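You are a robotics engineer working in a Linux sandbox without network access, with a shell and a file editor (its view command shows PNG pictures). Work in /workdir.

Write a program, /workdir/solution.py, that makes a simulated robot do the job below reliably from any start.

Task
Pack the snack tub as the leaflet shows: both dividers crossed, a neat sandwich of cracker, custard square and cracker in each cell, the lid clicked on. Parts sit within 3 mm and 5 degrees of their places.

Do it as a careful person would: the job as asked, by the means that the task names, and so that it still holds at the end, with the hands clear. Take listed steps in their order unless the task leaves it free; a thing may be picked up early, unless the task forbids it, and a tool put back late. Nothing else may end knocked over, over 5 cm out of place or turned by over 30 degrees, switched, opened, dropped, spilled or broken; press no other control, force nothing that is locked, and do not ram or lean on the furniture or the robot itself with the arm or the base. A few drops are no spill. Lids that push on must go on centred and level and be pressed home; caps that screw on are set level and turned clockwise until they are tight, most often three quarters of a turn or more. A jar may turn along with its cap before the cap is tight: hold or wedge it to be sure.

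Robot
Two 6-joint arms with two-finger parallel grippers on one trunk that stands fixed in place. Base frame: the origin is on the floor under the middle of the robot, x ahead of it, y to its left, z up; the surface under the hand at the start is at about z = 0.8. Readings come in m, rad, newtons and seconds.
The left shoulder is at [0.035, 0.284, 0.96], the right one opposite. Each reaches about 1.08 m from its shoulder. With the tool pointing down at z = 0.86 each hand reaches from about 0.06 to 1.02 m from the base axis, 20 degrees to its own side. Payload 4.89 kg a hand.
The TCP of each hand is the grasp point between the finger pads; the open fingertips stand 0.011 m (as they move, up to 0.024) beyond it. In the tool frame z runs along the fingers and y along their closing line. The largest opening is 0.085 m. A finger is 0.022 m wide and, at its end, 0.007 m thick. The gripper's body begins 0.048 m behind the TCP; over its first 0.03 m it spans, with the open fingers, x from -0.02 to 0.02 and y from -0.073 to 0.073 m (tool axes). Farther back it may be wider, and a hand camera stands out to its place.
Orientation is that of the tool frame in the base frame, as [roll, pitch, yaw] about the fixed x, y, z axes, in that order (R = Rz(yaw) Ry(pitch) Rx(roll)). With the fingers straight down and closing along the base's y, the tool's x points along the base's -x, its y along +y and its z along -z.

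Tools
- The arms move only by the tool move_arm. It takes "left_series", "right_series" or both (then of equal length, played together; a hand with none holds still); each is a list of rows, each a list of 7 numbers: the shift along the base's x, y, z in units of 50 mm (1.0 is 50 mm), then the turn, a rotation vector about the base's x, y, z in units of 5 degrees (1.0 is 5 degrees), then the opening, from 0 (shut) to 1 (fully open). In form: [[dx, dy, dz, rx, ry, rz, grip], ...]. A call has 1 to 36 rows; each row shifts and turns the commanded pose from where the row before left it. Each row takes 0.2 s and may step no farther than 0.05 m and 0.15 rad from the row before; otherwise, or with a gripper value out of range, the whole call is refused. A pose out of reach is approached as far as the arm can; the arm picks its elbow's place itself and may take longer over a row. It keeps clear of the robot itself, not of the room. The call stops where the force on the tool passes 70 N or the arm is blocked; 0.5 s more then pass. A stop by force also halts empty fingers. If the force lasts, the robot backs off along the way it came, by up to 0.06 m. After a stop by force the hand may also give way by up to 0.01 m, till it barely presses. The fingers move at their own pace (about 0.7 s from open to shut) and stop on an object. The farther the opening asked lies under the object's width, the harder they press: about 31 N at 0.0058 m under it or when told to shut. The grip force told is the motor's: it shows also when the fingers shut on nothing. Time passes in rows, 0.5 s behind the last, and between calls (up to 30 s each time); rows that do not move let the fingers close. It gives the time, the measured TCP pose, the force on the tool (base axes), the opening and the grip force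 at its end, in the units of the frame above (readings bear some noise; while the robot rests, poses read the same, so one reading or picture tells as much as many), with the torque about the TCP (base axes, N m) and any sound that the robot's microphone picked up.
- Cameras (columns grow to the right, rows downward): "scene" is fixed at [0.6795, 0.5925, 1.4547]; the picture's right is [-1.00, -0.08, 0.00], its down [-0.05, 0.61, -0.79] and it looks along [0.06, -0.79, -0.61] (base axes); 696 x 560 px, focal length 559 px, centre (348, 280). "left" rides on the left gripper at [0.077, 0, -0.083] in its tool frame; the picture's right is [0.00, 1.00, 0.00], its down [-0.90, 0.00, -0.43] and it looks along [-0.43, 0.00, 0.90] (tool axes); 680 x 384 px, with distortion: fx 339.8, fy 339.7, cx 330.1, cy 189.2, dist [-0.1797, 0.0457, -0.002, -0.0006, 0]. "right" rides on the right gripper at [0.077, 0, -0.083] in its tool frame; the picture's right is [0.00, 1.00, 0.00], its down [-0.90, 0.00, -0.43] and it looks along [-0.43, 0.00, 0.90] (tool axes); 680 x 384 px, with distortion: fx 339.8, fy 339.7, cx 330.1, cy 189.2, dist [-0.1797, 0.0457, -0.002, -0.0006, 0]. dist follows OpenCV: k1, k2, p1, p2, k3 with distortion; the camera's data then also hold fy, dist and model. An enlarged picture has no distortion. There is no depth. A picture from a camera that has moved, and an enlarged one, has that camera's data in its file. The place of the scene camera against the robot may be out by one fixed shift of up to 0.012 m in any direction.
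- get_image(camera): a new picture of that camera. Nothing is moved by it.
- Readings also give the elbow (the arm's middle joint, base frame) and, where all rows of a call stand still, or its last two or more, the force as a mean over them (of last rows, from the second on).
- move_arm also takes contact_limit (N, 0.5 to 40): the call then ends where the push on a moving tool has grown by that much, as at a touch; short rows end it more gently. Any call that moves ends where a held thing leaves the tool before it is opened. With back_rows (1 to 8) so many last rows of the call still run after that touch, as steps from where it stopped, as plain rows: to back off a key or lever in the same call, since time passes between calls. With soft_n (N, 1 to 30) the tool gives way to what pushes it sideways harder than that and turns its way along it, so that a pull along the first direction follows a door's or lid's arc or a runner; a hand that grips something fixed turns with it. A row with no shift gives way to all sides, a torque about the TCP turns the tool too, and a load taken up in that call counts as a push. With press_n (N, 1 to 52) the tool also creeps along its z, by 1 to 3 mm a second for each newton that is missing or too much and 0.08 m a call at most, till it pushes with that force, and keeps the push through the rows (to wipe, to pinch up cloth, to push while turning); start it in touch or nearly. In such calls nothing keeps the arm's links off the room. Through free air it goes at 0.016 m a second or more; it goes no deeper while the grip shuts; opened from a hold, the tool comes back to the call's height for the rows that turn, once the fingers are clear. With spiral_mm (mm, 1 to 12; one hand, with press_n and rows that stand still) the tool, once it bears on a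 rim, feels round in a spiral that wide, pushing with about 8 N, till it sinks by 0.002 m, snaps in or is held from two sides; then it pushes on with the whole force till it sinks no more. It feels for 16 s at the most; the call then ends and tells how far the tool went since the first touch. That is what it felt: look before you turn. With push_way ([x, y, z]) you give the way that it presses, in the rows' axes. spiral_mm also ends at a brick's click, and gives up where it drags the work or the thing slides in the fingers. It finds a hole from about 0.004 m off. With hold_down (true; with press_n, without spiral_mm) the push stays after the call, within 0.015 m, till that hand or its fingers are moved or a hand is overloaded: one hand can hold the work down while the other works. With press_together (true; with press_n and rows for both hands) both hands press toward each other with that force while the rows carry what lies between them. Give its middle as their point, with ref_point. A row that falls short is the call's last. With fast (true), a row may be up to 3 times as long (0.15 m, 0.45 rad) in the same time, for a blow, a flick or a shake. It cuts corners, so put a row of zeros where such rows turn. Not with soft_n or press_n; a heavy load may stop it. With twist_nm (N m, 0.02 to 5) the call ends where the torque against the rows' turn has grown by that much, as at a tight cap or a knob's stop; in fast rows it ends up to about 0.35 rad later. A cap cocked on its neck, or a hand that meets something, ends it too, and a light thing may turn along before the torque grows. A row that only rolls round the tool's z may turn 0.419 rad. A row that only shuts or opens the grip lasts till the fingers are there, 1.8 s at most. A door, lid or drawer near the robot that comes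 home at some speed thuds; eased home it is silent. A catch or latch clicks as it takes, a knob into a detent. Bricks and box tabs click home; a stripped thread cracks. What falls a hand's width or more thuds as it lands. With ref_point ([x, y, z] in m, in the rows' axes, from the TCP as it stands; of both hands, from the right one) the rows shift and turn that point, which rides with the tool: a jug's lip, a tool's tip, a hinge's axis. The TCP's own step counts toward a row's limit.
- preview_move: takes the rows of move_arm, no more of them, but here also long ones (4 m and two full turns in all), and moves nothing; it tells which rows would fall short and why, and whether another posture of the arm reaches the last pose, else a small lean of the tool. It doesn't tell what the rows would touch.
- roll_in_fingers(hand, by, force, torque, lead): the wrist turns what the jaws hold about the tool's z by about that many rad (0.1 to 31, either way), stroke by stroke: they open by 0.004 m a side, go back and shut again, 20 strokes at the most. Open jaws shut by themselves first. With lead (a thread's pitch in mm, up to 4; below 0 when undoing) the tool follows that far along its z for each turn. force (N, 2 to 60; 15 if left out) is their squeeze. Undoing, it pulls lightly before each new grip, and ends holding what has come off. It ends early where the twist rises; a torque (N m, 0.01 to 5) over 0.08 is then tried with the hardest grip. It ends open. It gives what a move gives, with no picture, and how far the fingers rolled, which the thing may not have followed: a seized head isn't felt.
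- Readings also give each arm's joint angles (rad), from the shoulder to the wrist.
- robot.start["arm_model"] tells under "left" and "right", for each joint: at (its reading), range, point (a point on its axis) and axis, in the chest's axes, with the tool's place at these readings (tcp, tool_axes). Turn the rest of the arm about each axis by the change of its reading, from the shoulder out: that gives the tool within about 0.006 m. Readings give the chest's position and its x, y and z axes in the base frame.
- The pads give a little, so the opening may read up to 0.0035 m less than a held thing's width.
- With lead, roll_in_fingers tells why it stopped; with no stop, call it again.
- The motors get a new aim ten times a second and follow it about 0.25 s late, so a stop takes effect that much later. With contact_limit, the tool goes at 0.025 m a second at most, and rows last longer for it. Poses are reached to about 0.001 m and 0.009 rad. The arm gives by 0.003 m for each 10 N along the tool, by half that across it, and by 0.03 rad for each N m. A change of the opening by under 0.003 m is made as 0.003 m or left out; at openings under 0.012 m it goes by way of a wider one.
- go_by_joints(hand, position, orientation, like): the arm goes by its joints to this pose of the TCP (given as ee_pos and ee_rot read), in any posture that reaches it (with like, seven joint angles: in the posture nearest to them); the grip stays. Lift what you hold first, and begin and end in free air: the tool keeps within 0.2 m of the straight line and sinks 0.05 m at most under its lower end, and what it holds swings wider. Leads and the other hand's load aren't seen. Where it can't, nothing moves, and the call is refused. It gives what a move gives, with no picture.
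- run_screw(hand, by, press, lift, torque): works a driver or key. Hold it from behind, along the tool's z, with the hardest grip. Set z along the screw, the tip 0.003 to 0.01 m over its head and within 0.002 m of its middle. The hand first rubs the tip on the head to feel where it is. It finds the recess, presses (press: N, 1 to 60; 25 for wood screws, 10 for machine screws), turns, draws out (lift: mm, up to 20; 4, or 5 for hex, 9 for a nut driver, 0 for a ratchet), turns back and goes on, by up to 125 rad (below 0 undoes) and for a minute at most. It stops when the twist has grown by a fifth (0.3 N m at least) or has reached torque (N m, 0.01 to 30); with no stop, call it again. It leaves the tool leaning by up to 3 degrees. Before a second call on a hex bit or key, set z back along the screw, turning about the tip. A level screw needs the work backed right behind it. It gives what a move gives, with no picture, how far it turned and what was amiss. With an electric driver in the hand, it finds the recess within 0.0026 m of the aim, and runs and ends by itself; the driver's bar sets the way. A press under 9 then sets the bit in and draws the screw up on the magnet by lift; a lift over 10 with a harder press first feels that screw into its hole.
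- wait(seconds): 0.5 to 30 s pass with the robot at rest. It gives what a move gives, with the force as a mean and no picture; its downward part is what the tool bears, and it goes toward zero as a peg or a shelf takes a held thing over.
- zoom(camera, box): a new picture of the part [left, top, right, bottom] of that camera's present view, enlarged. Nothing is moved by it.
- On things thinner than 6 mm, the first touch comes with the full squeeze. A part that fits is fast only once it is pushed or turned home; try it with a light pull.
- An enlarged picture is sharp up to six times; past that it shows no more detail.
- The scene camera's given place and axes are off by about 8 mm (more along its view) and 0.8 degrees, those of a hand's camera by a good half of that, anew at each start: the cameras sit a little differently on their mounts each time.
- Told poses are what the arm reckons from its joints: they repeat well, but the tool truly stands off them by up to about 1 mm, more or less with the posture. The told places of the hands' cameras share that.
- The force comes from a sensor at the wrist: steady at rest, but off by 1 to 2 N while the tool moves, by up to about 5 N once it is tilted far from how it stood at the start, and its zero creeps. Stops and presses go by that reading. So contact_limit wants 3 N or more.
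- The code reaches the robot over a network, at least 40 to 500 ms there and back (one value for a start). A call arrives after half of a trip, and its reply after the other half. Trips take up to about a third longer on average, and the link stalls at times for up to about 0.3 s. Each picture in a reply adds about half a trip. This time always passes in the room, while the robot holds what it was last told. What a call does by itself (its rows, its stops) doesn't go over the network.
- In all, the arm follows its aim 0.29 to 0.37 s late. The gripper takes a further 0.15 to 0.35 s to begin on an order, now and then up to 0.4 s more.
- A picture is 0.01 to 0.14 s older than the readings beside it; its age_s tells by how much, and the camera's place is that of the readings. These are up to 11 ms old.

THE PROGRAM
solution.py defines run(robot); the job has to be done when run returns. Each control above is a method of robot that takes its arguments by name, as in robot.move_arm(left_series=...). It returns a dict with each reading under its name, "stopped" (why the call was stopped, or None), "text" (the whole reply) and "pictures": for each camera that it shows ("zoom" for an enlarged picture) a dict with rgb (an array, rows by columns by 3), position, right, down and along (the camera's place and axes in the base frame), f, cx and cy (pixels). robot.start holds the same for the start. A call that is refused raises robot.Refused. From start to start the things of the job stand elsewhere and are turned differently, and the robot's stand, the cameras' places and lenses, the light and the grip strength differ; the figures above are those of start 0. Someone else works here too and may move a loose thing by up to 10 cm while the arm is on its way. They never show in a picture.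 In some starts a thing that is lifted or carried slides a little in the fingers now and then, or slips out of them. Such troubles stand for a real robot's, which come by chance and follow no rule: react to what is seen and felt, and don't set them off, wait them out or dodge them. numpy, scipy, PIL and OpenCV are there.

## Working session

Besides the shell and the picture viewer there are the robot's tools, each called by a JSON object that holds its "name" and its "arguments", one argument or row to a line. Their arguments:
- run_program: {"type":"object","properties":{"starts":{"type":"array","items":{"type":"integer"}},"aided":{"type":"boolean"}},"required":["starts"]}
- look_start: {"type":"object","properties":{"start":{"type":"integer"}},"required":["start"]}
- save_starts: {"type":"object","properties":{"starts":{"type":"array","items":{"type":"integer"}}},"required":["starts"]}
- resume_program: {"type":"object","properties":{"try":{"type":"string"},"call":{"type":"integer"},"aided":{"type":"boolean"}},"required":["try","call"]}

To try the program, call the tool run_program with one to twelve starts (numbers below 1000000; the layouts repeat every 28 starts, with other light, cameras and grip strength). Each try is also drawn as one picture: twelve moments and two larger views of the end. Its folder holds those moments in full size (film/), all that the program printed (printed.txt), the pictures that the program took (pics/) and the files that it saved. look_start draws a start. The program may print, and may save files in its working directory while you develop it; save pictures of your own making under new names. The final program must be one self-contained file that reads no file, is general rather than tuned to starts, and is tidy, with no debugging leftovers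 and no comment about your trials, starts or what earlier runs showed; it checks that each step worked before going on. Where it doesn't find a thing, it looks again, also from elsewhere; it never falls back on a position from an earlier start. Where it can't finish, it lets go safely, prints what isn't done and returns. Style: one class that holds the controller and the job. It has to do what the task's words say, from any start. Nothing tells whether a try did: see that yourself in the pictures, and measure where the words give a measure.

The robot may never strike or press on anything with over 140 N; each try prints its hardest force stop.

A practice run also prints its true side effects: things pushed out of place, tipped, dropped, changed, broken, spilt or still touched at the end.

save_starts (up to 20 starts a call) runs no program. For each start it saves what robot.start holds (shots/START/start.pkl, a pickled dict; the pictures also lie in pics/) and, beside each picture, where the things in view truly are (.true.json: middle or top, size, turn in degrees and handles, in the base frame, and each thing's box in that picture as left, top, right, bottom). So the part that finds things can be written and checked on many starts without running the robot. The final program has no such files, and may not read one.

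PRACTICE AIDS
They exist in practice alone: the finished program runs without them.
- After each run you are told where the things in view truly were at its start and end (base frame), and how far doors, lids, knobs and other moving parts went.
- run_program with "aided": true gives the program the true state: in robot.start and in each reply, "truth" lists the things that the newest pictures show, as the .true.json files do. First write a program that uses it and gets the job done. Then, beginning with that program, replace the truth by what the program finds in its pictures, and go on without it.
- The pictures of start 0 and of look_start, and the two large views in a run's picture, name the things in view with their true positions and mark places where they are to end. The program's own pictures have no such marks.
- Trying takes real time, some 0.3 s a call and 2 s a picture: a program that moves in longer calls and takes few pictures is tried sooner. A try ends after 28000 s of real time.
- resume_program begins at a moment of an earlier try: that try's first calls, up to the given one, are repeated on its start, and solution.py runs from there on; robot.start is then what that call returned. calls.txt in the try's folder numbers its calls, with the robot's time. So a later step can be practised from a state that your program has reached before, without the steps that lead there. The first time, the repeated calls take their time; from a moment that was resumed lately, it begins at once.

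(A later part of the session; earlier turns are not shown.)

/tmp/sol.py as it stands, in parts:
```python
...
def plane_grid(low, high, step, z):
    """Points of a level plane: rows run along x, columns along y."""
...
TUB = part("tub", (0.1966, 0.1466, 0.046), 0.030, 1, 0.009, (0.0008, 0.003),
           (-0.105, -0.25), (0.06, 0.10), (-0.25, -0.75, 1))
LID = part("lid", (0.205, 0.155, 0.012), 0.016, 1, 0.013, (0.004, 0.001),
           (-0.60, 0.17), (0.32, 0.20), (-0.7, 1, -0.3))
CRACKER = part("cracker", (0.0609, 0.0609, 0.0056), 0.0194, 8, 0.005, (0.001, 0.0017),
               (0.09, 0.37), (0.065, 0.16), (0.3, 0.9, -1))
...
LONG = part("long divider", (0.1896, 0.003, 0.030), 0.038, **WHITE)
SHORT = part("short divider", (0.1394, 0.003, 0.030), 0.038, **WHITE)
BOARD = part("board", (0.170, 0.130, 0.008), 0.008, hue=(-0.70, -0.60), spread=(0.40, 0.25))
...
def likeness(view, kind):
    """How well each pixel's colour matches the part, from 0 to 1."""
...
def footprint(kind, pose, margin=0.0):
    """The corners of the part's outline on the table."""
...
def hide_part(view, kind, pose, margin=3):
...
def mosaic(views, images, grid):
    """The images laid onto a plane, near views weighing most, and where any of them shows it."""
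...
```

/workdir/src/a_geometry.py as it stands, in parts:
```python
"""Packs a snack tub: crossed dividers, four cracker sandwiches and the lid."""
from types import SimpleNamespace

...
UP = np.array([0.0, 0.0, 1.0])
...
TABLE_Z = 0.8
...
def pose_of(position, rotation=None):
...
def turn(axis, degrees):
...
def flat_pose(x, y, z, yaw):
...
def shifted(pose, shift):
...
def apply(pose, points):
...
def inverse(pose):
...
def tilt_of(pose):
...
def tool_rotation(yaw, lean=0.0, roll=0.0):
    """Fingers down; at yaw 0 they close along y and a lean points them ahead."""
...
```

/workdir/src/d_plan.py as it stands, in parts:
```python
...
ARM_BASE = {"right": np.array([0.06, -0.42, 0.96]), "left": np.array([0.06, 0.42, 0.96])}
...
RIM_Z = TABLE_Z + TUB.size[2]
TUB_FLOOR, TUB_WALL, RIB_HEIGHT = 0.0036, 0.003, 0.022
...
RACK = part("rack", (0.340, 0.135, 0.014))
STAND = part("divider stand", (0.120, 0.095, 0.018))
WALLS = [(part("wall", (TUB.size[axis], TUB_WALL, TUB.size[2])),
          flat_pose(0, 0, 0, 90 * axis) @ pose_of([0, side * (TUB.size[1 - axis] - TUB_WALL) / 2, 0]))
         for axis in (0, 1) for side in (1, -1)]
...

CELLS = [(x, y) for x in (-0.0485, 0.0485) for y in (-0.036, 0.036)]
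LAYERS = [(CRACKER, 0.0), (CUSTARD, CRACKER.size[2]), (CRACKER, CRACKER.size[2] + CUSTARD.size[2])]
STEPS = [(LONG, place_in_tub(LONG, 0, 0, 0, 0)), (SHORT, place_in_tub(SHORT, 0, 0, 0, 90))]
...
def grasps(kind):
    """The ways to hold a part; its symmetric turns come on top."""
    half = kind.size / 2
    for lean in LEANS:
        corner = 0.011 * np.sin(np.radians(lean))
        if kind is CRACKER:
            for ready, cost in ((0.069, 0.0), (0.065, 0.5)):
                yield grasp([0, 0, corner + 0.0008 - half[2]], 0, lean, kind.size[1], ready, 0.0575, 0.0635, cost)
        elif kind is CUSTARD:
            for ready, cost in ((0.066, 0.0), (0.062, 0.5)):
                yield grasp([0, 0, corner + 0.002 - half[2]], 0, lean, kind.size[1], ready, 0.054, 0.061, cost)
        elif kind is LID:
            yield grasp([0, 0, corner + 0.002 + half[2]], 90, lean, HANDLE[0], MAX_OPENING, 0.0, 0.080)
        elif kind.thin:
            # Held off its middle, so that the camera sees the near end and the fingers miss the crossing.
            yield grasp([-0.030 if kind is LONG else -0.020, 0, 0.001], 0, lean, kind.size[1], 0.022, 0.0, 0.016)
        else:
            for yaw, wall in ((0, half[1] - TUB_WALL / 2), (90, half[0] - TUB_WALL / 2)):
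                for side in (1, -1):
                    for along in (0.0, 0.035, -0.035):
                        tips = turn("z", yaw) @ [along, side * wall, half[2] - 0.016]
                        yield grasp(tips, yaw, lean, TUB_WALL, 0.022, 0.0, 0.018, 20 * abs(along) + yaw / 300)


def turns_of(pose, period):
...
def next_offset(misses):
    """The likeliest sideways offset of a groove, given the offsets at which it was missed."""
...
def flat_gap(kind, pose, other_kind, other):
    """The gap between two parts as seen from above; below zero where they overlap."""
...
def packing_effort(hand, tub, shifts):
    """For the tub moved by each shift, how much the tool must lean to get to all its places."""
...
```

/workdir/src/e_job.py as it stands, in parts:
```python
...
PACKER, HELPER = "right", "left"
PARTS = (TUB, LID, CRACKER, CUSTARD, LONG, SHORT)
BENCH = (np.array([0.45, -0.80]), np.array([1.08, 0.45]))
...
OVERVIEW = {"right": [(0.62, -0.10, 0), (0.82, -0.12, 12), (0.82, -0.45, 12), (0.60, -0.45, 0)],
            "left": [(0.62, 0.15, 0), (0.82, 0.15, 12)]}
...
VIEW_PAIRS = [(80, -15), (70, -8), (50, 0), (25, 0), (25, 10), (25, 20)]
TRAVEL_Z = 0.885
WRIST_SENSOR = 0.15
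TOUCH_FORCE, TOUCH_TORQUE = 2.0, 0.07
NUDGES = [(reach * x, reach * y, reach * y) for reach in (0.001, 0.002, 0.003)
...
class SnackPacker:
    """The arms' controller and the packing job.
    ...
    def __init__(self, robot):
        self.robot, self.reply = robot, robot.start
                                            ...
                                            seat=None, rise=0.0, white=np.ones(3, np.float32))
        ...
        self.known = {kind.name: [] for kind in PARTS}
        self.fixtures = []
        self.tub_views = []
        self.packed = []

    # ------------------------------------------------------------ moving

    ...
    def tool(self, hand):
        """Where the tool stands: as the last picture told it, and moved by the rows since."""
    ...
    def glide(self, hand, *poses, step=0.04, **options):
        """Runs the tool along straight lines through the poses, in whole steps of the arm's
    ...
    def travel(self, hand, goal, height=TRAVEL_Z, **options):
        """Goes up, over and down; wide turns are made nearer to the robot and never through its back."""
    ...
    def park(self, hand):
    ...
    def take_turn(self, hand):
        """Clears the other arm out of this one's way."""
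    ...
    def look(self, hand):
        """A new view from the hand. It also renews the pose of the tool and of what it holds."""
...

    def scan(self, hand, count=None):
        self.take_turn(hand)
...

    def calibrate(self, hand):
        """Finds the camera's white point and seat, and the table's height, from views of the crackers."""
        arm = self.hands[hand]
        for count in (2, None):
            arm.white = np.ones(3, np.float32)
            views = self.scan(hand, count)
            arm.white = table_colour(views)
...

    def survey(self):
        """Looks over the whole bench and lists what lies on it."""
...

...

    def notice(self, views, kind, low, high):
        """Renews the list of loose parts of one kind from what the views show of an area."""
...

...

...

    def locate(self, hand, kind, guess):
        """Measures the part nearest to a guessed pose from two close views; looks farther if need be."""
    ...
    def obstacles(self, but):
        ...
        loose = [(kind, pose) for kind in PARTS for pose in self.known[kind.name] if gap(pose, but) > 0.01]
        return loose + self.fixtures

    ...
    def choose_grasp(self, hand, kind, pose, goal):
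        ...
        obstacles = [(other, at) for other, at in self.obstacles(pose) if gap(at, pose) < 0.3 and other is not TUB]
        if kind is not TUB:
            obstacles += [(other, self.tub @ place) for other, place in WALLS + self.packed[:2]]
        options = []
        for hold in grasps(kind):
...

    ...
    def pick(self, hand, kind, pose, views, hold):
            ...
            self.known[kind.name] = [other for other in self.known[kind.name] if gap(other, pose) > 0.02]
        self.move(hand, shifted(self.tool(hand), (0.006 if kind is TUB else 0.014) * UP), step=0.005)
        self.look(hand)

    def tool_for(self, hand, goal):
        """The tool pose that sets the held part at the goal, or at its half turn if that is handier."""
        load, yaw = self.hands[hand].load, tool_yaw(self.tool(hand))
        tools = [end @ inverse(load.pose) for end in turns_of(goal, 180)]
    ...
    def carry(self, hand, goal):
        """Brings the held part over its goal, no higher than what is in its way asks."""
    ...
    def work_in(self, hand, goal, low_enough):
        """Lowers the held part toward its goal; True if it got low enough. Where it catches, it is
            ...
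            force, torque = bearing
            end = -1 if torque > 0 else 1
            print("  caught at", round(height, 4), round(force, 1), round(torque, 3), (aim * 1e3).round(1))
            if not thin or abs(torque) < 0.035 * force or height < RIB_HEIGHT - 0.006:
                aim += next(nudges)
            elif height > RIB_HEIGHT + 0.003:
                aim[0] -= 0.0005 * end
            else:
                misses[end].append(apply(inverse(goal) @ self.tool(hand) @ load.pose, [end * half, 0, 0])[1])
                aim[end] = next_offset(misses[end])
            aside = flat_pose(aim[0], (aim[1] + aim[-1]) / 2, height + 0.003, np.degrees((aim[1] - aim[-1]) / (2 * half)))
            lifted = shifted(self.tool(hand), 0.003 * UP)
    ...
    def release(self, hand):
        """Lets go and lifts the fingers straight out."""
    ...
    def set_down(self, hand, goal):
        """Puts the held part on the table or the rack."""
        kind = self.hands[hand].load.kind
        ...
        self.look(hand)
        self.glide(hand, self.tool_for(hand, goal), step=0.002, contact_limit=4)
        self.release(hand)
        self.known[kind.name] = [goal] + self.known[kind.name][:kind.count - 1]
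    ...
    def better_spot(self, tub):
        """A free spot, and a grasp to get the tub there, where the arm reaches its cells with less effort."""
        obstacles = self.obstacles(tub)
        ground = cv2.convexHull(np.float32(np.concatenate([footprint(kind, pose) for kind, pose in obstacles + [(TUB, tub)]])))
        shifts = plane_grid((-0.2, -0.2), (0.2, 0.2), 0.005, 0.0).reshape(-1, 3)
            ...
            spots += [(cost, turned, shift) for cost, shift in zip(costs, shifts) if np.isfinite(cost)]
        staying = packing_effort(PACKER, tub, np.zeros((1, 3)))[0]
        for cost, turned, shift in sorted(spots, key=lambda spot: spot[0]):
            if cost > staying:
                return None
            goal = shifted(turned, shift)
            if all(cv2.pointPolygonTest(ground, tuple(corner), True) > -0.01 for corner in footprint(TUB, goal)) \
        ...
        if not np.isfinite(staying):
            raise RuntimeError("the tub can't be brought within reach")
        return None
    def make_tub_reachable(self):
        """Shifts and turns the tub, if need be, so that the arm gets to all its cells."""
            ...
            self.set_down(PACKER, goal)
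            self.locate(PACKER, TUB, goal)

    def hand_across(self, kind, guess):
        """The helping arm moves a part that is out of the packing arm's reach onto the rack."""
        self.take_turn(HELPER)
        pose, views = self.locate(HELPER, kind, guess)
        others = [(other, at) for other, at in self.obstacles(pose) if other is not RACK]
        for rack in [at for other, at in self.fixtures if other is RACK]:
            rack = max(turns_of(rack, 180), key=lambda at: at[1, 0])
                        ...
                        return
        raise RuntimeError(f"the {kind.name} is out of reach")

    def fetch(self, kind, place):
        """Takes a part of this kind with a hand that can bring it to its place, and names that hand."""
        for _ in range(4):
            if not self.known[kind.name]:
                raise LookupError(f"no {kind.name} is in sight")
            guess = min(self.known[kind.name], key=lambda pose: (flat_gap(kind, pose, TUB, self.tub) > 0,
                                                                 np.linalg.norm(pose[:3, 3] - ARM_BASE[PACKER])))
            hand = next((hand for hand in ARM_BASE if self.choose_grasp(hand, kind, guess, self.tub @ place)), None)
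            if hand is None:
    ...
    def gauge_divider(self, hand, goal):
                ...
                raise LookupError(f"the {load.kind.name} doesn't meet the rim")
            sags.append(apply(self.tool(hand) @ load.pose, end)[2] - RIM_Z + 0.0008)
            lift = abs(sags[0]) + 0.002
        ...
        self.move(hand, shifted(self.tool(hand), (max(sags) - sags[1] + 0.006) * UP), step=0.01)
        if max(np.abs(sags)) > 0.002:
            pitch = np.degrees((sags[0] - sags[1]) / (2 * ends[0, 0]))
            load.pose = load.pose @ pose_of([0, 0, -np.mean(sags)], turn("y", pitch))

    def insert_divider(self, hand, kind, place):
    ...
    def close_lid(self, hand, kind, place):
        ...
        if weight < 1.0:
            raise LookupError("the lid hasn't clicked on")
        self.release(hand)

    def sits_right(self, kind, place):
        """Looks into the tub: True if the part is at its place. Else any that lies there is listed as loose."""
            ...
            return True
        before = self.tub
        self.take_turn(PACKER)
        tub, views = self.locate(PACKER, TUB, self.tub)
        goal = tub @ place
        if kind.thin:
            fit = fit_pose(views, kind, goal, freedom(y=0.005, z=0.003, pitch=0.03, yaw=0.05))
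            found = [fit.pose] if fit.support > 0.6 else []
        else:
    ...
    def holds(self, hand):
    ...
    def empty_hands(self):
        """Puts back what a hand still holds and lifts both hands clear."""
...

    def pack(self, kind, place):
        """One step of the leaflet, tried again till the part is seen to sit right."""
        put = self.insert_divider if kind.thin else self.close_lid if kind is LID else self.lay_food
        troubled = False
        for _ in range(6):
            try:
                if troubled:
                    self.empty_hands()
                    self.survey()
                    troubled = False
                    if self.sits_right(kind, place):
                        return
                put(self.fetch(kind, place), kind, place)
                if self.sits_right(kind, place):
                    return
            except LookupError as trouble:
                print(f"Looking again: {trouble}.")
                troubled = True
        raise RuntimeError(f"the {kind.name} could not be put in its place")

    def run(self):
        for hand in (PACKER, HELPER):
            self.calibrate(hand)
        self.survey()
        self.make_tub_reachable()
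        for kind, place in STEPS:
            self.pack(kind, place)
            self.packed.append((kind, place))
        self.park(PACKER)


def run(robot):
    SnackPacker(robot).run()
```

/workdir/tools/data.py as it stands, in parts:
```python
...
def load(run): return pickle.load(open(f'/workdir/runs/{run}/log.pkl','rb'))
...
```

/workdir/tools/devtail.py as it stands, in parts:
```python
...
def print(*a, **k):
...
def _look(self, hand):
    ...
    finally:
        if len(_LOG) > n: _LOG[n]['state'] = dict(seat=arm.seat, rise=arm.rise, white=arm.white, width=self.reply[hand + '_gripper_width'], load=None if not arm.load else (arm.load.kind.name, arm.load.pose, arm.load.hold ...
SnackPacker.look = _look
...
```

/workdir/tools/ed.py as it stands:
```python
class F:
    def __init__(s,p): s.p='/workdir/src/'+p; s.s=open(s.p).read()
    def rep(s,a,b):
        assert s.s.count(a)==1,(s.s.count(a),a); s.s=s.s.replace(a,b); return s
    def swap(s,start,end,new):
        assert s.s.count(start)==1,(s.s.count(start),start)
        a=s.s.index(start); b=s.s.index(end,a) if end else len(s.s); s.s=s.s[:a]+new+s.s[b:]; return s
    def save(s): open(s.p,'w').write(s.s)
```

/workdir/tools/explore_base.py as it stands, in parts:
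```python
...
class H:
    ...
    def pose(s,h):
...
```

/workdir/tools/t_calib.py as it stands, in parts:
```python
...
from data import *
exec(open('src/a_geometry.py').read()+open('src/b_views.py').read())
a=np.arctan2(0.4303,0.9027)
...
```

{"name": "run_program", "arguments": {
  "starts": [3,10,22,0],
  "aided": true
}}

```text
start 3: the program ran to its end; ended at 173 s after 88 calls; force stops 0; side effects: none; picture: runs/025_start3/film.png
truly, at the start (base frame, m): snack tub middle [0.935, -0.117, 0.823], turned -87.0 degrees; long divider middle [0.953, -0.359, 0.823], turned -99.0 degrees; short divider middle [0.898, -0.35, 0.823], turned -99.0 degrees; plain cracker middle [0.685, 0.2, 0.817], turned -84.0 degrees; plain cracker middle [0.754, 0.205, 0.817], turned -84.0 degrees; custard square middle [0.778, -0.199, 0.813], turned 149.0 degrees; plain cracker middle [0.691, 0.11, 0.817], turned -87.0 degrees; plain cracker middle [0.761, 0.115, 0.817], turned -88.0 degrees; custard square middle [0.689, -0.338, 0.813], turned 27.0 degrees; plain cracker middle [0.697, 0.021, 0.817], turned -86.0 degrees; plain cracker middle [0.767, 0.025, 0.817], turned -88.0 degrees; custard square middle [0.674, -0.194, 0.813], turned -176.0 degrees; plain cracker middle [0.704, -0.069, 0.817], turned -83.0 degrees; plain cracker middle [0.773, -0.064, 0.817], turned -85.0 degrees; custard square middle [0.812, -0.494, 0.805], turned -142.0 degrees; snack tub lid middle [0.919, 0.136, 0.814], turned -84.0 degrees
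truly, at the end (base frame, m): snack tub middle [0.906, -0.137, 0.823], turned -88.0 degrees; long divider middle [0.953, -0.36, 0.823], turned -99.0 degrees; short divider middle [0.898, -0.35, 0.823], turned -99.0 degrees; plain cracker middle [0.685, 0.2, 0.817], turned -84.0 degrees; plain cracker middle [0.754, 0.205, 0.817], turned -84.0 degrees; custard square middle [0.778, -0.199, 0.813], turned 149.0 degrees; plain cracker middle [0.691, 0.11, 0.817], turned -87.0 degrees; plain cracker middle [0.761, 0.115, 0.817], turned -88.0 degrees; custard square middle [0.689, -0.338, 0.813], turned 27.0 degrees; plain cracker middle [0.767, 0.025, 0.817], turned -88.0 degrees; custard square middle [0.674, -0.194, 0.813], turned -176.0 degrees; plain cracker middle [0.773, -0.064, 0.817], turned -85.0 degrees; custard square middle [0.812, -0.494, 0.805], turned -142.0 degrees; snack tub lid middle [0.919, 0.136, 0.814], turned -84.0 degrees; divider holder middle [0.925, -0.354, 0.808], turned -99.0 degrees; small water bottle middle [1.008, -0.617, 0.906], turned 100.0 degrees
  File "solution.py", line 1433, in run
  File "solution.py", line 1459, in experiment
AttributeError: 'SnackPacker' object has no attribute 'e'

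start 10: the program ran to its end; ended at 2035 s after 1104 calls; force stops 0; side effects: none; picture: runs/025_start10/film.png
truly, at the start (base frame, m): snack tub middle [0.892, -0.162, 0.823], turned -99.0 degrees; long divider middle [0.9, -0.416, 0.823], turned -70.0 degrees; short divider middle [0.848, -0.435, 0.823], turned -70.0 degrees; plain cracker middle [0.653, 0.175, 0.817], turned -88.0 degrees; plain cracker middle [0.723, 0.175, 0.817], turned -88.0 degrees; custard square middle [0.728, -0.18, 0.813], turned 123.0 degrees; plain cracker middle [0.653, 0.085, 0.817], turned -91.0 degrees; plain cracker middle [0.723, 0.085, 0.817], turned -92.0 degrees; custard square middle [0.623, -0.412, 0.81], turned -48.0 degrees; plain cracker middle [0.653, -0.005, 0.817], turned -90.0 degrees; plain cracker middle [0.723, -0.005, 0.817], turned -92.0 degrees; custard square middle [0.615, -0.241, 0.813], turned -104.0 degrees; plain cracker middle [0.653, -0.095, 0.817], turned -88.0 degrees; plain cracker middle [0.723, -0.095, 0.817], turned -89.0 degrees; custard square middle [0.734, -0.285, 0.813], turned -31.0 degrees; snack tub lid middle [0.921, 0.133, 0.814], turned -62.0 degrees
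truly, at the end (base frame, m): snack tub middle [0.867, -0.166, 0.823], turned -93.0 degrees; long divider middle [0.867, -0.166, 0.819], turned -93.0 degrees; short divider middle [0.867, -0.165, 0.819], turned -3.0 degrees; plain cracker middle [0.723, 0.175, 0.817], turned -88.0 degrees; custard square middle [0.728, -0.18, 0.813], turned 123.0 degrees; plain cracker middle [0.653, 0.085, 0.817], turned -91.0 degrees; plain cracker middle [0.723, 0.085, 0.817], turned -92.0 degrees; custard square middle [0.623, -0.412, 0.81], turned -48.0 degrees; plain cracker middle [0.653, -0.005, 0.817], turned -90.0 degrees; plain cracker middle [0.723, -0.005, 0.817], turned -92.0 degrees; custard square middle [0.615, -0.241, 0.813], turned -104.0 degrees; plain cracker middle [0.653, -0.095, 0.817], turned -88.0 degrees; plain cracker middle [0.723, -0.095, 0.817], turned -89.0 degrees; custard square middle [0.734, -0.285, 0.813], turned -31.0 degrees; snack tub lid middle [0.921, 0.133, 0.814], turned -62.0 degrees; custard board middle [0.688, -0.28, 0.804], turned -90.0 degrees
216 Try long  [-0.6  0.8 -0.5] True 129 0 [22, 22, 22, 22]
317 Try long  [ 0.1 -0.2 -0.1] True 100 0 []
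437 Try long  [0.9 0.8 0.7] True 119 0 [43, 43]
578 Try long  [ 0.8  0.  -0.3] True 140 0 [24, 24, 24, 24, 23, 23]
585 Sits True
725 Try short [-0.1 -0.   0.5] True 127 0 [30, 30, 15, 15]
838 Try short [0.9 0.  0.9] True 112 0 [22, 15]
955 Try short [-0.6  0.1 -0.1] True 116 0 [42, 42]
1097 Try short [ 0.7 -0.2 -0.3] True 141 0 [41, 27, 27, 27, 17]
1104 Sits True

start 22: the program ran to its end; ended at 1878 s after 1109 calls; force stops 0; side effects: none; picture: runs/025_start22/film.png
truly, at the start (base frame, m): snack tub middle [0.947, -0.182, 0.823], turned -124.0 degrees; long divider middle [0.959, -0.46, 0.823], turned -60.0 degrees; short divider middle [0.91, -0.488, 0.823], turned -60.0 degrees; plain cracker middle [0.691, 0.105, 0.817], turned -90.0 degrees; plain cracker middle [0.761, 0.103, 0.817], turned -90.0 degrees; custard square middle [0.773, -0.288, 0.813], turned -87.0 degrees; plain cracker middle [0.688, 0.016, 0.817], turned -93.0 degrees; plain cracker middle [0.758, 0.013, 0.817], turned -94.0 degrees; custard square middle [0.794, -0.542, 0.805], turned -162.0 degrees; plain cracker middle [0.686, -0.074, 0.817], turned -92.0 degrees; plain cracker middle [0.756, -0.077, 0.817], turned -94.0 degrees; custard square middle [0.678, -0.3, 0.813], turned 29.0 degrees; plain cracker middle [0.683, -0.164, 0.817], turned -89.0 degrees; plain cracker middle [0.753, -0.167, 0.817], turned -91.0 degrees; custard square middle [0.71, -0.383, 0.813], turned -89.0 degrees; snack tub lid middle [0.916, 0.08, 0.814], turned -109.0 degrees
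truly, at the end (base frame, m): snack tub middle [0.888, -0.207, 0.823], turned -84.0 degrees; long divider middle [0.889, -0.207, 0.819], turned -84.0 degrees; short divider middle [0.889, -0.207, 0.819], turned 6.0 degrees; plain cracker middle [0.691, 0.105, 0.817], turned -90.0 degrees; plain cracker middle [0.761, 0.103, 0.817], turned -90.0 degrees; custard square middle [0.773, -0.288, 0.813], turned -87.0 degrees; plain cracker middle [0.688, 0.016, 0.817], turned -93.0 degrees; plain cracker middle [0.758, 0.013, 0.817], turned -94.0 degrees; custard square middle [0.794, -0.542, 0.805], turned -162.0 degrees; plain cracker middle [0.686, -0.074, 0.817], turned -92.0 degrees; plain cracker middle [0.756, -0.077, 0.817], turned -94.0 degrees; custard square middle [0.678, -0.3, 0.813], turned 29.0 degrees; plain cracker middle [0.683, -0.164, 0.817], turned -89.0 degrees; plain cracker middle [0.753, -0.167, 0.817], turned -91.0 degrees; custard square middle [0.71, -0.383, 0.813], turned -89.0 degrees; snack tub lid middle [0.916, 0.08, 0.814], turned -109.0 degrees
242 Try long  [-1.   0.7  0.7] True 155 0 [41, 21, 21, 21, 21, 21, 21]
365 Try long  [-0.2  0.5 -0.1] True 122 0 [22, 22]
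465 Try long  [ 0.8 -0.5 -0.4] True 99 0 []
570 Try long  [0.1 0.5 0.3] True 104 0 [23]
577 Sits True
712 Try short [-0.2 -0.2  0.7] True 122 0 [20, 20, 21]
828 Try short [ 0.7 -0.8 -1. ] True 115 0 [23, 23]
990 Try short [-0.9 -0.2  0.9] True 161 0 [43, 43, 43, 24, 24, 24, 24, 24, 24]
1102 Try short [-0.9  0.2 -0.6] True 111 0 [42, 24]
1109 Sits True

start 0: the program ran to its end; ended at 2100 s after 1114 calls; force stops 0; side effects: none; picture: runs/025_start0/film.png
truly, at the start (base frame, m): snack tub middle [0.894, -0.205, 0.823], turned 91.0 degrees; long divider middle [0.891, -0.437, 0.823], turned -104.0 degrees; short divider middle [0.836, -0.424, 0.823], turned -104.0 degrees; plain cracker middle [0.662, 0.111, 0.817], turned -90.0 degrees; plain cracker middle [0.732, 0.109, 0.817], turned -90.0 degrees; custard square middle [0.649, -0.247, 0.813], turned -93.0 degrees; plain cracker middle [0.66, 0.021, 0.817], turned -92.0 degrees; plain cracker middle [0.73, 0.019, 0.817], turned -93.0 degrees; custard square middle [0.74, -0.354, 0.813], turned -19.0 degrees; plain cracker middle [0.658, -0.069, 0.817], turned -92.0 degrees; plain cracker middle [0.728, -0.071, 0.817], turned -93.0 degrees; custard square middle [0.718, -0.471, 0.805], turned 70.0 degrees; plain cracker middle [0.657, -0.159, 0.817], turned -89.0 degrees; plain cracker middle [0.727, -0.161, 0.817], turned -90.0 degrees; custard square middle [0.759, -0.254, 0.813], turned 168.0 degrees; snack tub lid middle [0.898, 0.083, 0.814], turned -87.0 degrees
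truly, at the end (base frame, m): snack tub middle [0.894, -0.205, 0.823], turned 91.0 degrees; long divider middle [0.893, -0.205, 0.819], turned -89.0 degrees; short divider middle [0.894, -0.205, 0.819], turned 1.0 degrees; plain cracker middle [0.662, 0.111, 0.817], turned -90.0 degrees; plain cracker middle [0.732, 0.109, 0.817], turned -90.0 degrees; custard square middle [0.649, -0.247, 0.813], turned -93.0 degrees; plain cracker middle [0.66, 0.021, 0.817], turned -92.0 degrees; plain cracker middle [0.73, 0.019, 0.817], turned -93.0 degrees; custard square middle [0.74, -0.354, 0.813], turned -19.0 degrees; plain cracker middle [0.658, -0.069, 0.817], turned -92.0 degrees; plain cracker middle [0.728, -0.071, 0.817], turned -93.0 degrees; custard square middle [0.718, -0.471, 0.805], turned 70.0 degrees; plain cracker middle [0.657, -0.159, 0.817], turned -89.0 degrees; plain cracker middle [0.727, -0.161, 0.817], turned -90.0 degrees; custard square middle [0.759, -0.254, 0.813], turned 168.0 degrees; snack tub lid middle [0.898, 0.083, 0.814], turned -87.0 degrees
184 Try long  [ 0.4  0.7 -0.4] True 116 0 [41, 22]
321 Try long  [ 0.9 -0.4  0.9] True 136 0 [41, 41, 22, 22, 22]
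441 Try long  [-0.3 -0.6  0.2] True 119 0 [24, 23]
556 Try long  [ 0.9 -0.7  0.4] True 114 0 [21, 21, 21]
563 Sits True
689 Try short [0.7 0.3 0.1] True 113 0 [23]
817 Try short [ 0.2  0.3 -0. ] True 127 0 [43, 43, 23, 23]
964 Try short [-0.9  0.   0.1] True 146 0 [42, 42, 42, 42, 22, 22, 22]
1107 Try short [ 0.5 -0.3 -0.6] True 142 0 [42, 42, 22, 22, 22, 22]
1114 Sits True
```

```bash
cd /workdir/tools; cat ../runs/025_start3/out.txt; python3 dbg.py 025_start3 list 70 89 | cut -c1-170; grep -v "^.*Try" ../runs/025_start22/out.txt | cut -c1-90 | head -70
```

```text
70 set_down/release/move 3 [ 0.8339 -0.1396  0.885 ] F [-0.7, 0.0, -0.3] w 18.0 0.1N 
71 look_round/travel/move 7 [ 0.896  -0.1615  0.9569] F [-0.1, -0.1, -0.9] w 84.8 0.0N 
72 IMG look_round/_look
73 look_round/travel/move 17 [ 0.8838 -0.1217  0.9571] F [-0.1, -0.7, -0.1] w 84.8 0.0N 
74 IMG look_round/_look
      detect tub sup 0.99 str 0.77 seen 0.95 g-0.1 [ 0.9063 -0.1369  0.823 ] 92.24 err [0.3 0.1 0. ] y0 t0/0
      detect tub sup 0.99 str 0.77 seen 0.95 g-0.1 [ 0.9063 -0.1369  0.823 ] 92.24 err [0.3 0.1 0. ] y0 t0/0
      detect tub sup 0.13 str 0.08 seen 0.89 g0.0 [ 0.7757 -0.0313  0.823 ] 4.06 err [-130.3  105.7    0. ] y-88 t0/0
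75 look_round/travel/move 9 [ 0.9354 -0.3387  0.9566] F [-0.1, 0.1, -0.7] w 84.8 0.0N 
76 IMG look_round/_look
77 look_round/travel/move 17 [ 0.9385 -0.3795  0.9567] F [0.1, 0.3, -0.2] w 84.8 0.0N 
78 IMG look_round/_look
      detect long divider sup 1.00 str 0.99 seen 0.97 g-0.1 [ 0.9534 -0.3585  0.823 ] 80.65 err [ 0.4  0.5 -0. ] y-0 t0/0
79 pick/travel/move 7 [ 0.9469 -0.3879  0.8842] F [-0.1, -0.7, 0.7] w 21.9 0.1N 
80 IMG pick/_look
      pick long divider sup 1.00 str 1.00 seen 0.84 g-0.0 [ 0.9534 -0.3585  0.823 ] 80.65 err [ 0.4  0.5 -0. ] y-0 t0/0
      pick long divider sup 1.00 str 0.99 seen 0.93 g-0.1 [ 0.9534 -0.3585  0.823 ] 80.65 err [ 0.4  0.5 -0. ] y-0 t0/0
81 pick/travel/move 5 [ 0.9481 -0.3874  0.8686] F [0.1, 0.2, 0.5] w 21.9 0.0N 
82 IMG pick/_look
      pick long divider sup 1.00 str 1.00 seen 0.72 g-0.1 [ 0.9534 -0.3585  0.823 ] 80.61 err [ 0.4  0.5 -0. ] y-0 t0/0
      pick long divider sup 1.00 str 1.00 seen 0.87 g-0.1 [ 0.9534 -0.3585  0.823 ] 80.63 err [ 0.4  0.5 -0. ] y-0 t0/0
83 fetch/pick/move 2 [ 0.9479 -0.3884  0.8674] F [0.2, 0.2, 0.7] w 21.9 0.2N 
84 fetch/pick 8 [ 0.948  -0.3882  0.8477] F [-0.1, -0.4, 0.6] w 21.9 0.1N 
85 fetch/pick/set_opening 1 [ 0.948  -0.3882  0.8477] F [-0.1, -0.5, 0.6] w 2.7 20.5N 
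86 fetch/pick/move 4 [ 0.9482 -0.3883  0.8624] F [-0.2, -0.2, 0.3] w 0.0 15.4N 
87 IMG pick/_look
      measure_load long divider sup 1.00 str 0.99 seen 0.22 g-0.2 [ 0.9536 -0.3587  0.8368] 80.70 err [ 0.6  1.3 13.8] y-0 t0/0
88 carry/travel/move 14 [ 0.947  -0.3821  0.9066] F [0.2, 0.0, -0.5] w 0.0 20.1N stopped in row 3 (right hand): the held thing left the tool; the comma
130    sags [-0.0016 -0.001 ]
149   caught at 0.0407 2.1 -0.177 [0. 0. 0.]
176   caught at 0.0207 0.8 -0.11 [-0.5  0.   0. ]
183   caught at 0.0207 2.9 -0.084 [-0.5 -0.9  0. ]
190   caught at 0.0207 2.4 0.103 [-0.5  0.1  1. ]
197   caught at 0.0207 0.8 0.088 [-0.5  0.1 -0.7]
204   caught at 0.0207 1.6 -0.168 [-0.5  0.1  1.5]
211   caught at 0.0207 0.9 -0.146 [-0.5 -1.   1.5]
242   pushed None -0.0022512501863747314
289    sags [-0.0021 -0.0026]
325   caught at 0.0221 2.7 -0.241 [0. 0. 0.]
332   caught at 0.0221 2.3 0.005 [ 0.  -0.8  0. ]
365   pushed (np.float64(7.35), np.float64(-0.020273008668430608)) -0.0019107694529408858
404    sags [0.0003 0.0006]
465   pushed (np.float64(7.19), np.float64(0.32497215787823447)) -0.0022599609700468815
504    sags [0.0003 0.001 ]
536   caught at 0.0231 1.7 0.07 [0. 0. 0.]
570   pushed (np.float64(6.029999999999999), np.float64(0.10791049926252233)) -0.001857339
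577 long divider [0. 0.] off [0.  0.1 1.2] -0.1 0.1 tub moved [-0.2  0.2]
577 Sits True
633    sags [-0.001  -0.0012]
668   caught at 0.0203 1.7 -0.16 [0. 0. 0.]
675   caught at 0.0203 4.0 0.109 [ 0.  -0.9  0. ]
681   caught at 0.0213 1.0 -0.079 [0.  0.1 1. ]
712   pushed None -0.001732816890572253
756    sags [-0.0011 -0.0026]
788   caught at 0.023 3.2 0.086 [0. 0. 0.]
795   caught at 0.023 3.2 0.078 [0. 1. 1.]
828   pushed (np.float64(6.475), np.float64(0.18280344472512003)) -0.0009919755573454259
867    sags [0.0015 0.0004]
882   caught at 0.0428 1.2 -0.145 [0. 0. 0.]
889   caught at 0.0428 2.0 -0.116 [-0.5  0.   0. ]
896   caught at 0.0428 1.7 -0.128 [-1.  0.  0.]
922   caught at 0.0238 2.7 0.067 [-1.5  0.   0. ]
929   caught at 0.0238 2.3 0.045 [-1.5  1.   1. ]
936   caught at 0.0238 2.8 0.038 [-1.5 -1.  -1. ]
943   caught at 0.0238 3.5 0.043 [-0.5  0.   0. ]
950   caught at 0.0238 2.6 0.029 [-2.5  0.   0. ]
957   caught at 0.0238 2.0 -0.087 [-0.5  1.   1. ]
990   pushed (np.float64(6.35), np.float64(0.13664317345562882)) -0.00023640565378479916
1030    sags [0.0012 0.0002]
1043   caught at 0.0425 1.6 -0.155 [0. 0. 0.]
1069   caught at 0.0235 2.8 0.045 [-0.5  0.   0. ]
1102   pushed (np.float64(6.25), np.float64(0.12573656790574178)) -0.0004936222920850497
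1109 short divider [0. 0.] off [-0.  -0.2  0.2] -0.1 0.1 tub moved [-0.  -0.6]
1109 Sits True
```

```bash
cd /workdir/tools; cat > /tmp/e2.py <<'EOF'
from ed import *
F('d_plan.py').rep('CELLS = [(x, y) for x in (-0.0485, 0.0485) for y in (-0.036, 0.036)]','CELLS = [(x, y) for y in (0.036, -0.036) for x in (-0.0485, 0.0485)]').save()
f=F('e_job.py')
f.rep('''            if not thin or abs(torque) < 0.035 * force or height < RIB_HEIGHT - 0.006:
                aim += next(nudges)
            elif height > RIB_HEIGHT + 0.003:
                aim[0] -= 0.0005 * end
            else:
                misses[end].append(apply(inverse(goal) @ self.tool(hand) @ load.pose, [end * half, 0, 0])[1])
                aim[end] = next_offset(misses[end])
''','''            if thin and abs(height - RIB_HEIGHT) < 0.004:
                for end in ends:
                    misses[end].append(apply(inverse(goal) @ self.tool(hand) @ load.pose, [end * half, 0, 0])[1])
                    aim[end] = next_offset(misses[end])
            elif thin and height > RIB_HEIGHT and len(ends) == 1:
                aim[0] -= 0.0005 * ends[0]
            else:
                aim += next(nudges)
''').rep('''            end = -1 if torque > 0 else 1
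''','''            ends = (1, -1) if abs(torque) < 0.03 * force else (-1,) if torque > 0 else (1,)
''')
f.rep('''        if max(np.abs(sags)) > 0.002:
            pitch = np.degrees((sags[0] - sags[1]) / (2 * ends[0, 0]))
            load.pose = load.pose @ pose_of([0, 0, -np.mean(sags)], turn("y", pitch))
''','''        pitch = np.degrees((sags[0] - sags[1]) / (2 * ends[0, 0])) * (np.ptp(sags) > 0.002)
        load.pose = load.pose @ pose_of([0, 0, -np.mean(sags)], turn("y", pitch))
''').rep("[2] - RIM_Z + 0.0008)","[2] - RIM_Z + 0.0003)")
f.rep('''        self.fixtures = []
''','''        self.fixtures = {}
''').rep('''        self.packed = []
''','''        self.packed = []
        self.clicked = False
''')
f.swap('''    def scan(self''','''    def calibrate(''','''    def scan(self, hand, count=None, yaw=0.0):
        self.take_turn(hand)
        views = []
        for x, y, lean in OVERVIEW[hand][:count]:
            self.travel(hand, pose_of([x, y, 1.08], tool_rotation(yaw, lean)))
            views.append(self.look(hand))
        return views

''')
f.rep('''        for count in (2, None):
            arm.white = np.ones(3, np.float32)
            views = self.scan(hand, count)''','''        for count, yaw in ((2, 0), (None, 30), (None, -30)):
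            arm.white = np.ones(3, np.float32)
            views = self.scan(hand, count, yaw)''')
f.swap('''    def survey(self''','''    def notice(''','''    def survey(self, attempt):
        """Looks over the whole bench, from another side at each attempt, and lists what lies on it."""
        for hand, arm in self.hands.items():
            if arm.seat is None:
                self.calibrate(hand)
        yaw = (0, 30, -30)[attempt % 3]
        views = self.scan(HELPER, yaw=yaw) + self.scan(PACKER, yaw=yaw)
        self.notice(views, TUB, *BENCH)
        for view in views:
            hide_part(view, TUB, self.tub, 4)
        for kind in PARTS[1:]:
            self.known[kind.name] = []
            stands = [at[:2, 3] for at in self.fixture(STAND) + self.known[LONG.name]]
            if not (kind.thin and stands and self.notice(views, kind, stands[0] - 0.1, stands[0] + 0.1)):
                self.notice(views, kind, *BENCH)
            for view in views if kind is LONG and self.known[LONG.name] else ():
                hide_part(view, LONG, self.known[LONG.name][0])
        self.find_fixtures(views)

    def fixture(self, kind):
        return [pose for other, pose in self.fixtures.values() if other is kind]

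    def find_fixtures(self, views):
        """The board by its colour; the rack and the stand by what they carry."""
        def box_round(kind, points):
            (x, y), size, yaw = cv2.minAreaRect(np.float32(points))
            self.fixtures[kind.name] = kind, flat_pose(x, y, TABLE_Z + kind.size[2] / 2, yaw + 90 * (size[1] > size[0]))

        grid = plane_grid(*BENCH, 0.002, BOARD.top)
        blue = (mosaic(views, [likeness(view, BOARD) for view in views], grid)[0] > 0.6).astype(np.uint8)
        blue = cv2.morphologyEx(blue, cv2.MORPH_OPEN, np.ones((3, 3)))
        count, labels, stats, _ = cv2.connectedComponentsWithStats(cv2.dilate(blue, np.ones((15, 15))))
        if count > 1:
            largest = labels == 1 + stats[1:, cv2.CC_STAT_AREA].argmax()
            box_round(BOARD, grid[largest & (blue > 0)][:, :2])
        racked = [pose for pose in self.known[CRACKER.name] if abs(pose[2, 3] - CRACKER.top + 0.003) < 0.007]
        if len(racked) > 6 and not self.fixture(RACK):
            box_round(RACK, np.concatenate([footprint(CRACKER, pose) for pose in racked]))
        dividers = [footprint(kind, pose) for kind in (LONG, SHORT) for pose in self.known[kind.name]]
        if dividers and not self.fixture(STAND):
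            box_round(STAND, np.concatenate(dividers))

''')
f.rep("return loose + self.fixtures","return loose + list(self.fixtures.values())")
f.rep('''        if kind is not TUB:
            obstacles += [(other, self.tub @ place) for other, place in WALLS + self.packed[:2]]
''','''        obstacles += [(other, self.tub @ place) for other, place in WALLS * (kind is not TUB) + self.packed[:2]]
''')
f.rep('''step=0.005)
        self.look(hand)

    def tool_for''','''step=0.005)
        if not self.holds(hand):
            raise LookupError(f"the {kind.name} slipped out of the fingers")
        self.look(hand)

    def tool_for''')
f.rep('''        self.glide(hand, self.tool_for(hand, goal), step=0.002, contact_limit=4)
        self.release(hand)''','''        if kind.thin:
            self.work_in(hand, goal, 0.004)
        self.glide(hand, self.tool_for(hand, goal), step=0.002, contact_limit=4)
        self.release(hand)''')
f.rep('''"""Puts the held part on the table or the rack."""''','''"""Puts the held part on the table, the rack or the stand."""''')
f.rep('''        staying = packing_effort(PACKER, tub, np.zeros((1, 3)))[0]
''','')
f.rep('''        obstacles = self.obstacles(tub)
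        ground''','''        staying = packing_effort(PACKER, tub, np.zeros((1, 3)))[0]
        if self.packed and np.isfinite(staying):
            return None
        obstacles = self.obstacles(tub)
        ground''')
f.rep('''            raise RuntimeError("the tub can't be brought within reach")''','''            raise LookupError("the tub can't be brought within reach")''')
f.rep('''            self.locate(PACKER, TUB, goal)
''','''            self.locate(PACKER, TUB, goal)
        if not self.packed:
            # The far cells come first, so that nothing is carried over a finished layer.
            self.known[TUB.name] = [max(turns_of(self.tub, 180), key=lambda pose: pose[0, 1])]
''')
f.rep("for rack in [at for other, at in self.fixtures if other is RACK]:","for rack in self.fixture(RACK):")
f.rep('''raise RuntimeError(f"the {kind.name} is out of reach")''','''raise LookupError(f"the {kind.name} is out of reach")''')
f.rep('''            if not self.known[kind.name]:
                raise LookupError(f"no {kind.name} is in sight")
            guess = min(self.known[kind.name], key=lambda pose: (flat_gap(kind, pose, TUB, self.tub) > 0,
                                                                 np.linalg.norm(pose[:3, 3] - ARM_BASE[PACKER])))
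''','''            guesses = self.known[kind.name] or [shifted(stand, 0.014 * UP) for stand in self.fixture(STAND) if kind.thin]
            if not guesses:
                raise LookupError(f"no {kind.name} is in sight")
            guess = min(guesses, key=lambda pose: flat_gap(kind, pose, TUB, self.tub))
''')
f.rep('''            raise LookupError("the lid hasn't clicked on")
''','''            raise LookupError("the lid hasn't clicked on")
        self.clicked = True
''')
f.rep('''        if kind is LID:
            return True
        before = self.tub
        self.take_turn(PACKER)
''','''        before = self.tub
        self.take_turn(PACKER)
        if kind is LID:
            off = inverse(self.tub @ place) @ self.locate(PACKER, LID, self.tub @ place)[0] if self.clicked else None
            if off is not None: print("Lid off", (off[:3, 3] * 1e3).round(1), round(tilt_of(off), 1))
            return self.clicked and abs(off[2, 3]) < 0.004 and tilt_of(off) < 2
''')
f.swap('''    def pack(self''',None,'''    def pack(self, kind, place):
        """One step of the leaflet, tried again till the part is seen to sit right."""
        put = self.insert_divider if kind.thin else self.close_lid if kind is LID else self.lay_food
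        for attempt in range(ATTEMPTS):
            try:
                if attempt or not self.packed:
                    self.empty_hands()
                    self.survey(attempt)
                    self.make_tub_reachable()
                if attempt and self.sits_right(kind, place):
                    return
                put(self.fetch(kind, place), kind, place)
                if self.sits_right(kind, place):
                    return
                print(f"Looking again: the {kind.name} doesn't sit right.")
            except LookupError as trouble:
                print(f"Looking again: {trouble}.")
        raise RuntimeError(f"the {kind.name} could not be put in its place")

    def give_up(self, reason):
        """Lets go safely and tells what is left to do."""
        for step in (self.empty_hands, self.empty_hands, lambda: self.park(PACKER)):
            with suppress(LookupError, self.robot.Refused):
                step()
        left = ", ".join(kind.name for kind, _ in STEPS[len(self.packed):])
        print(f"Stopped: {reason}. Not packed: {left or 'nothing'}.")

    def run(self):
        try:
            for kind, place in STEPS:
                self.pack(kind, place)
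                self.packed.append((kind, place))
            self.park(PACKER)
        except (RuntimeError, LookupError, self.robot.Refused) as reason:
            self.give_up(reason)
        else:
            print("The tub is packed and its lid is on.")


def run(robot):
    SnackPacker(robot).run()
''')
f.rep('''TRAVEL_Z = 0.885
''','''TRAVEL_Z = 0.885
ATTEMPTS = 8
''').save()
F('a_geometry.py').rep('from types import','from contextlib import suppress\nfrom types import').save()
EOF
PYTHONPATH=. python3 /tmp/e2.py; sed -i 's/for k, p in self.fixtures\]/for k, p in self.fixtures.values()]/' devtail.py; ./build.sh dev; cat ev.py
```

```text
1465 solution.py
"""events of a run: stops, sounds, and the first call of each survey"""
from dbg import *
L=load(sys.argv[1]); prev=''
for i,e in enumerate(L):
    r=e['reply']; st=e.get('stack',[])
    if r.get('stopped') or r.get('heard'):
        h='left' if 'left_series' in e['args'] else 'right'
        print(i,'/'.join(st[-4:]),np.array(r[h+'_ee_pos']),'w %.1f'%(r[h+'_gripper_width']*1e3),(r['stopped'] or '')[:75],r.get('heard') or '')
    tag=st[2] if len(st)>2 and st[1]=='pack' else ''
    if tag!=prev and tag in('empty_hands','survey'): print(i,tag)
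    prev=tag
```

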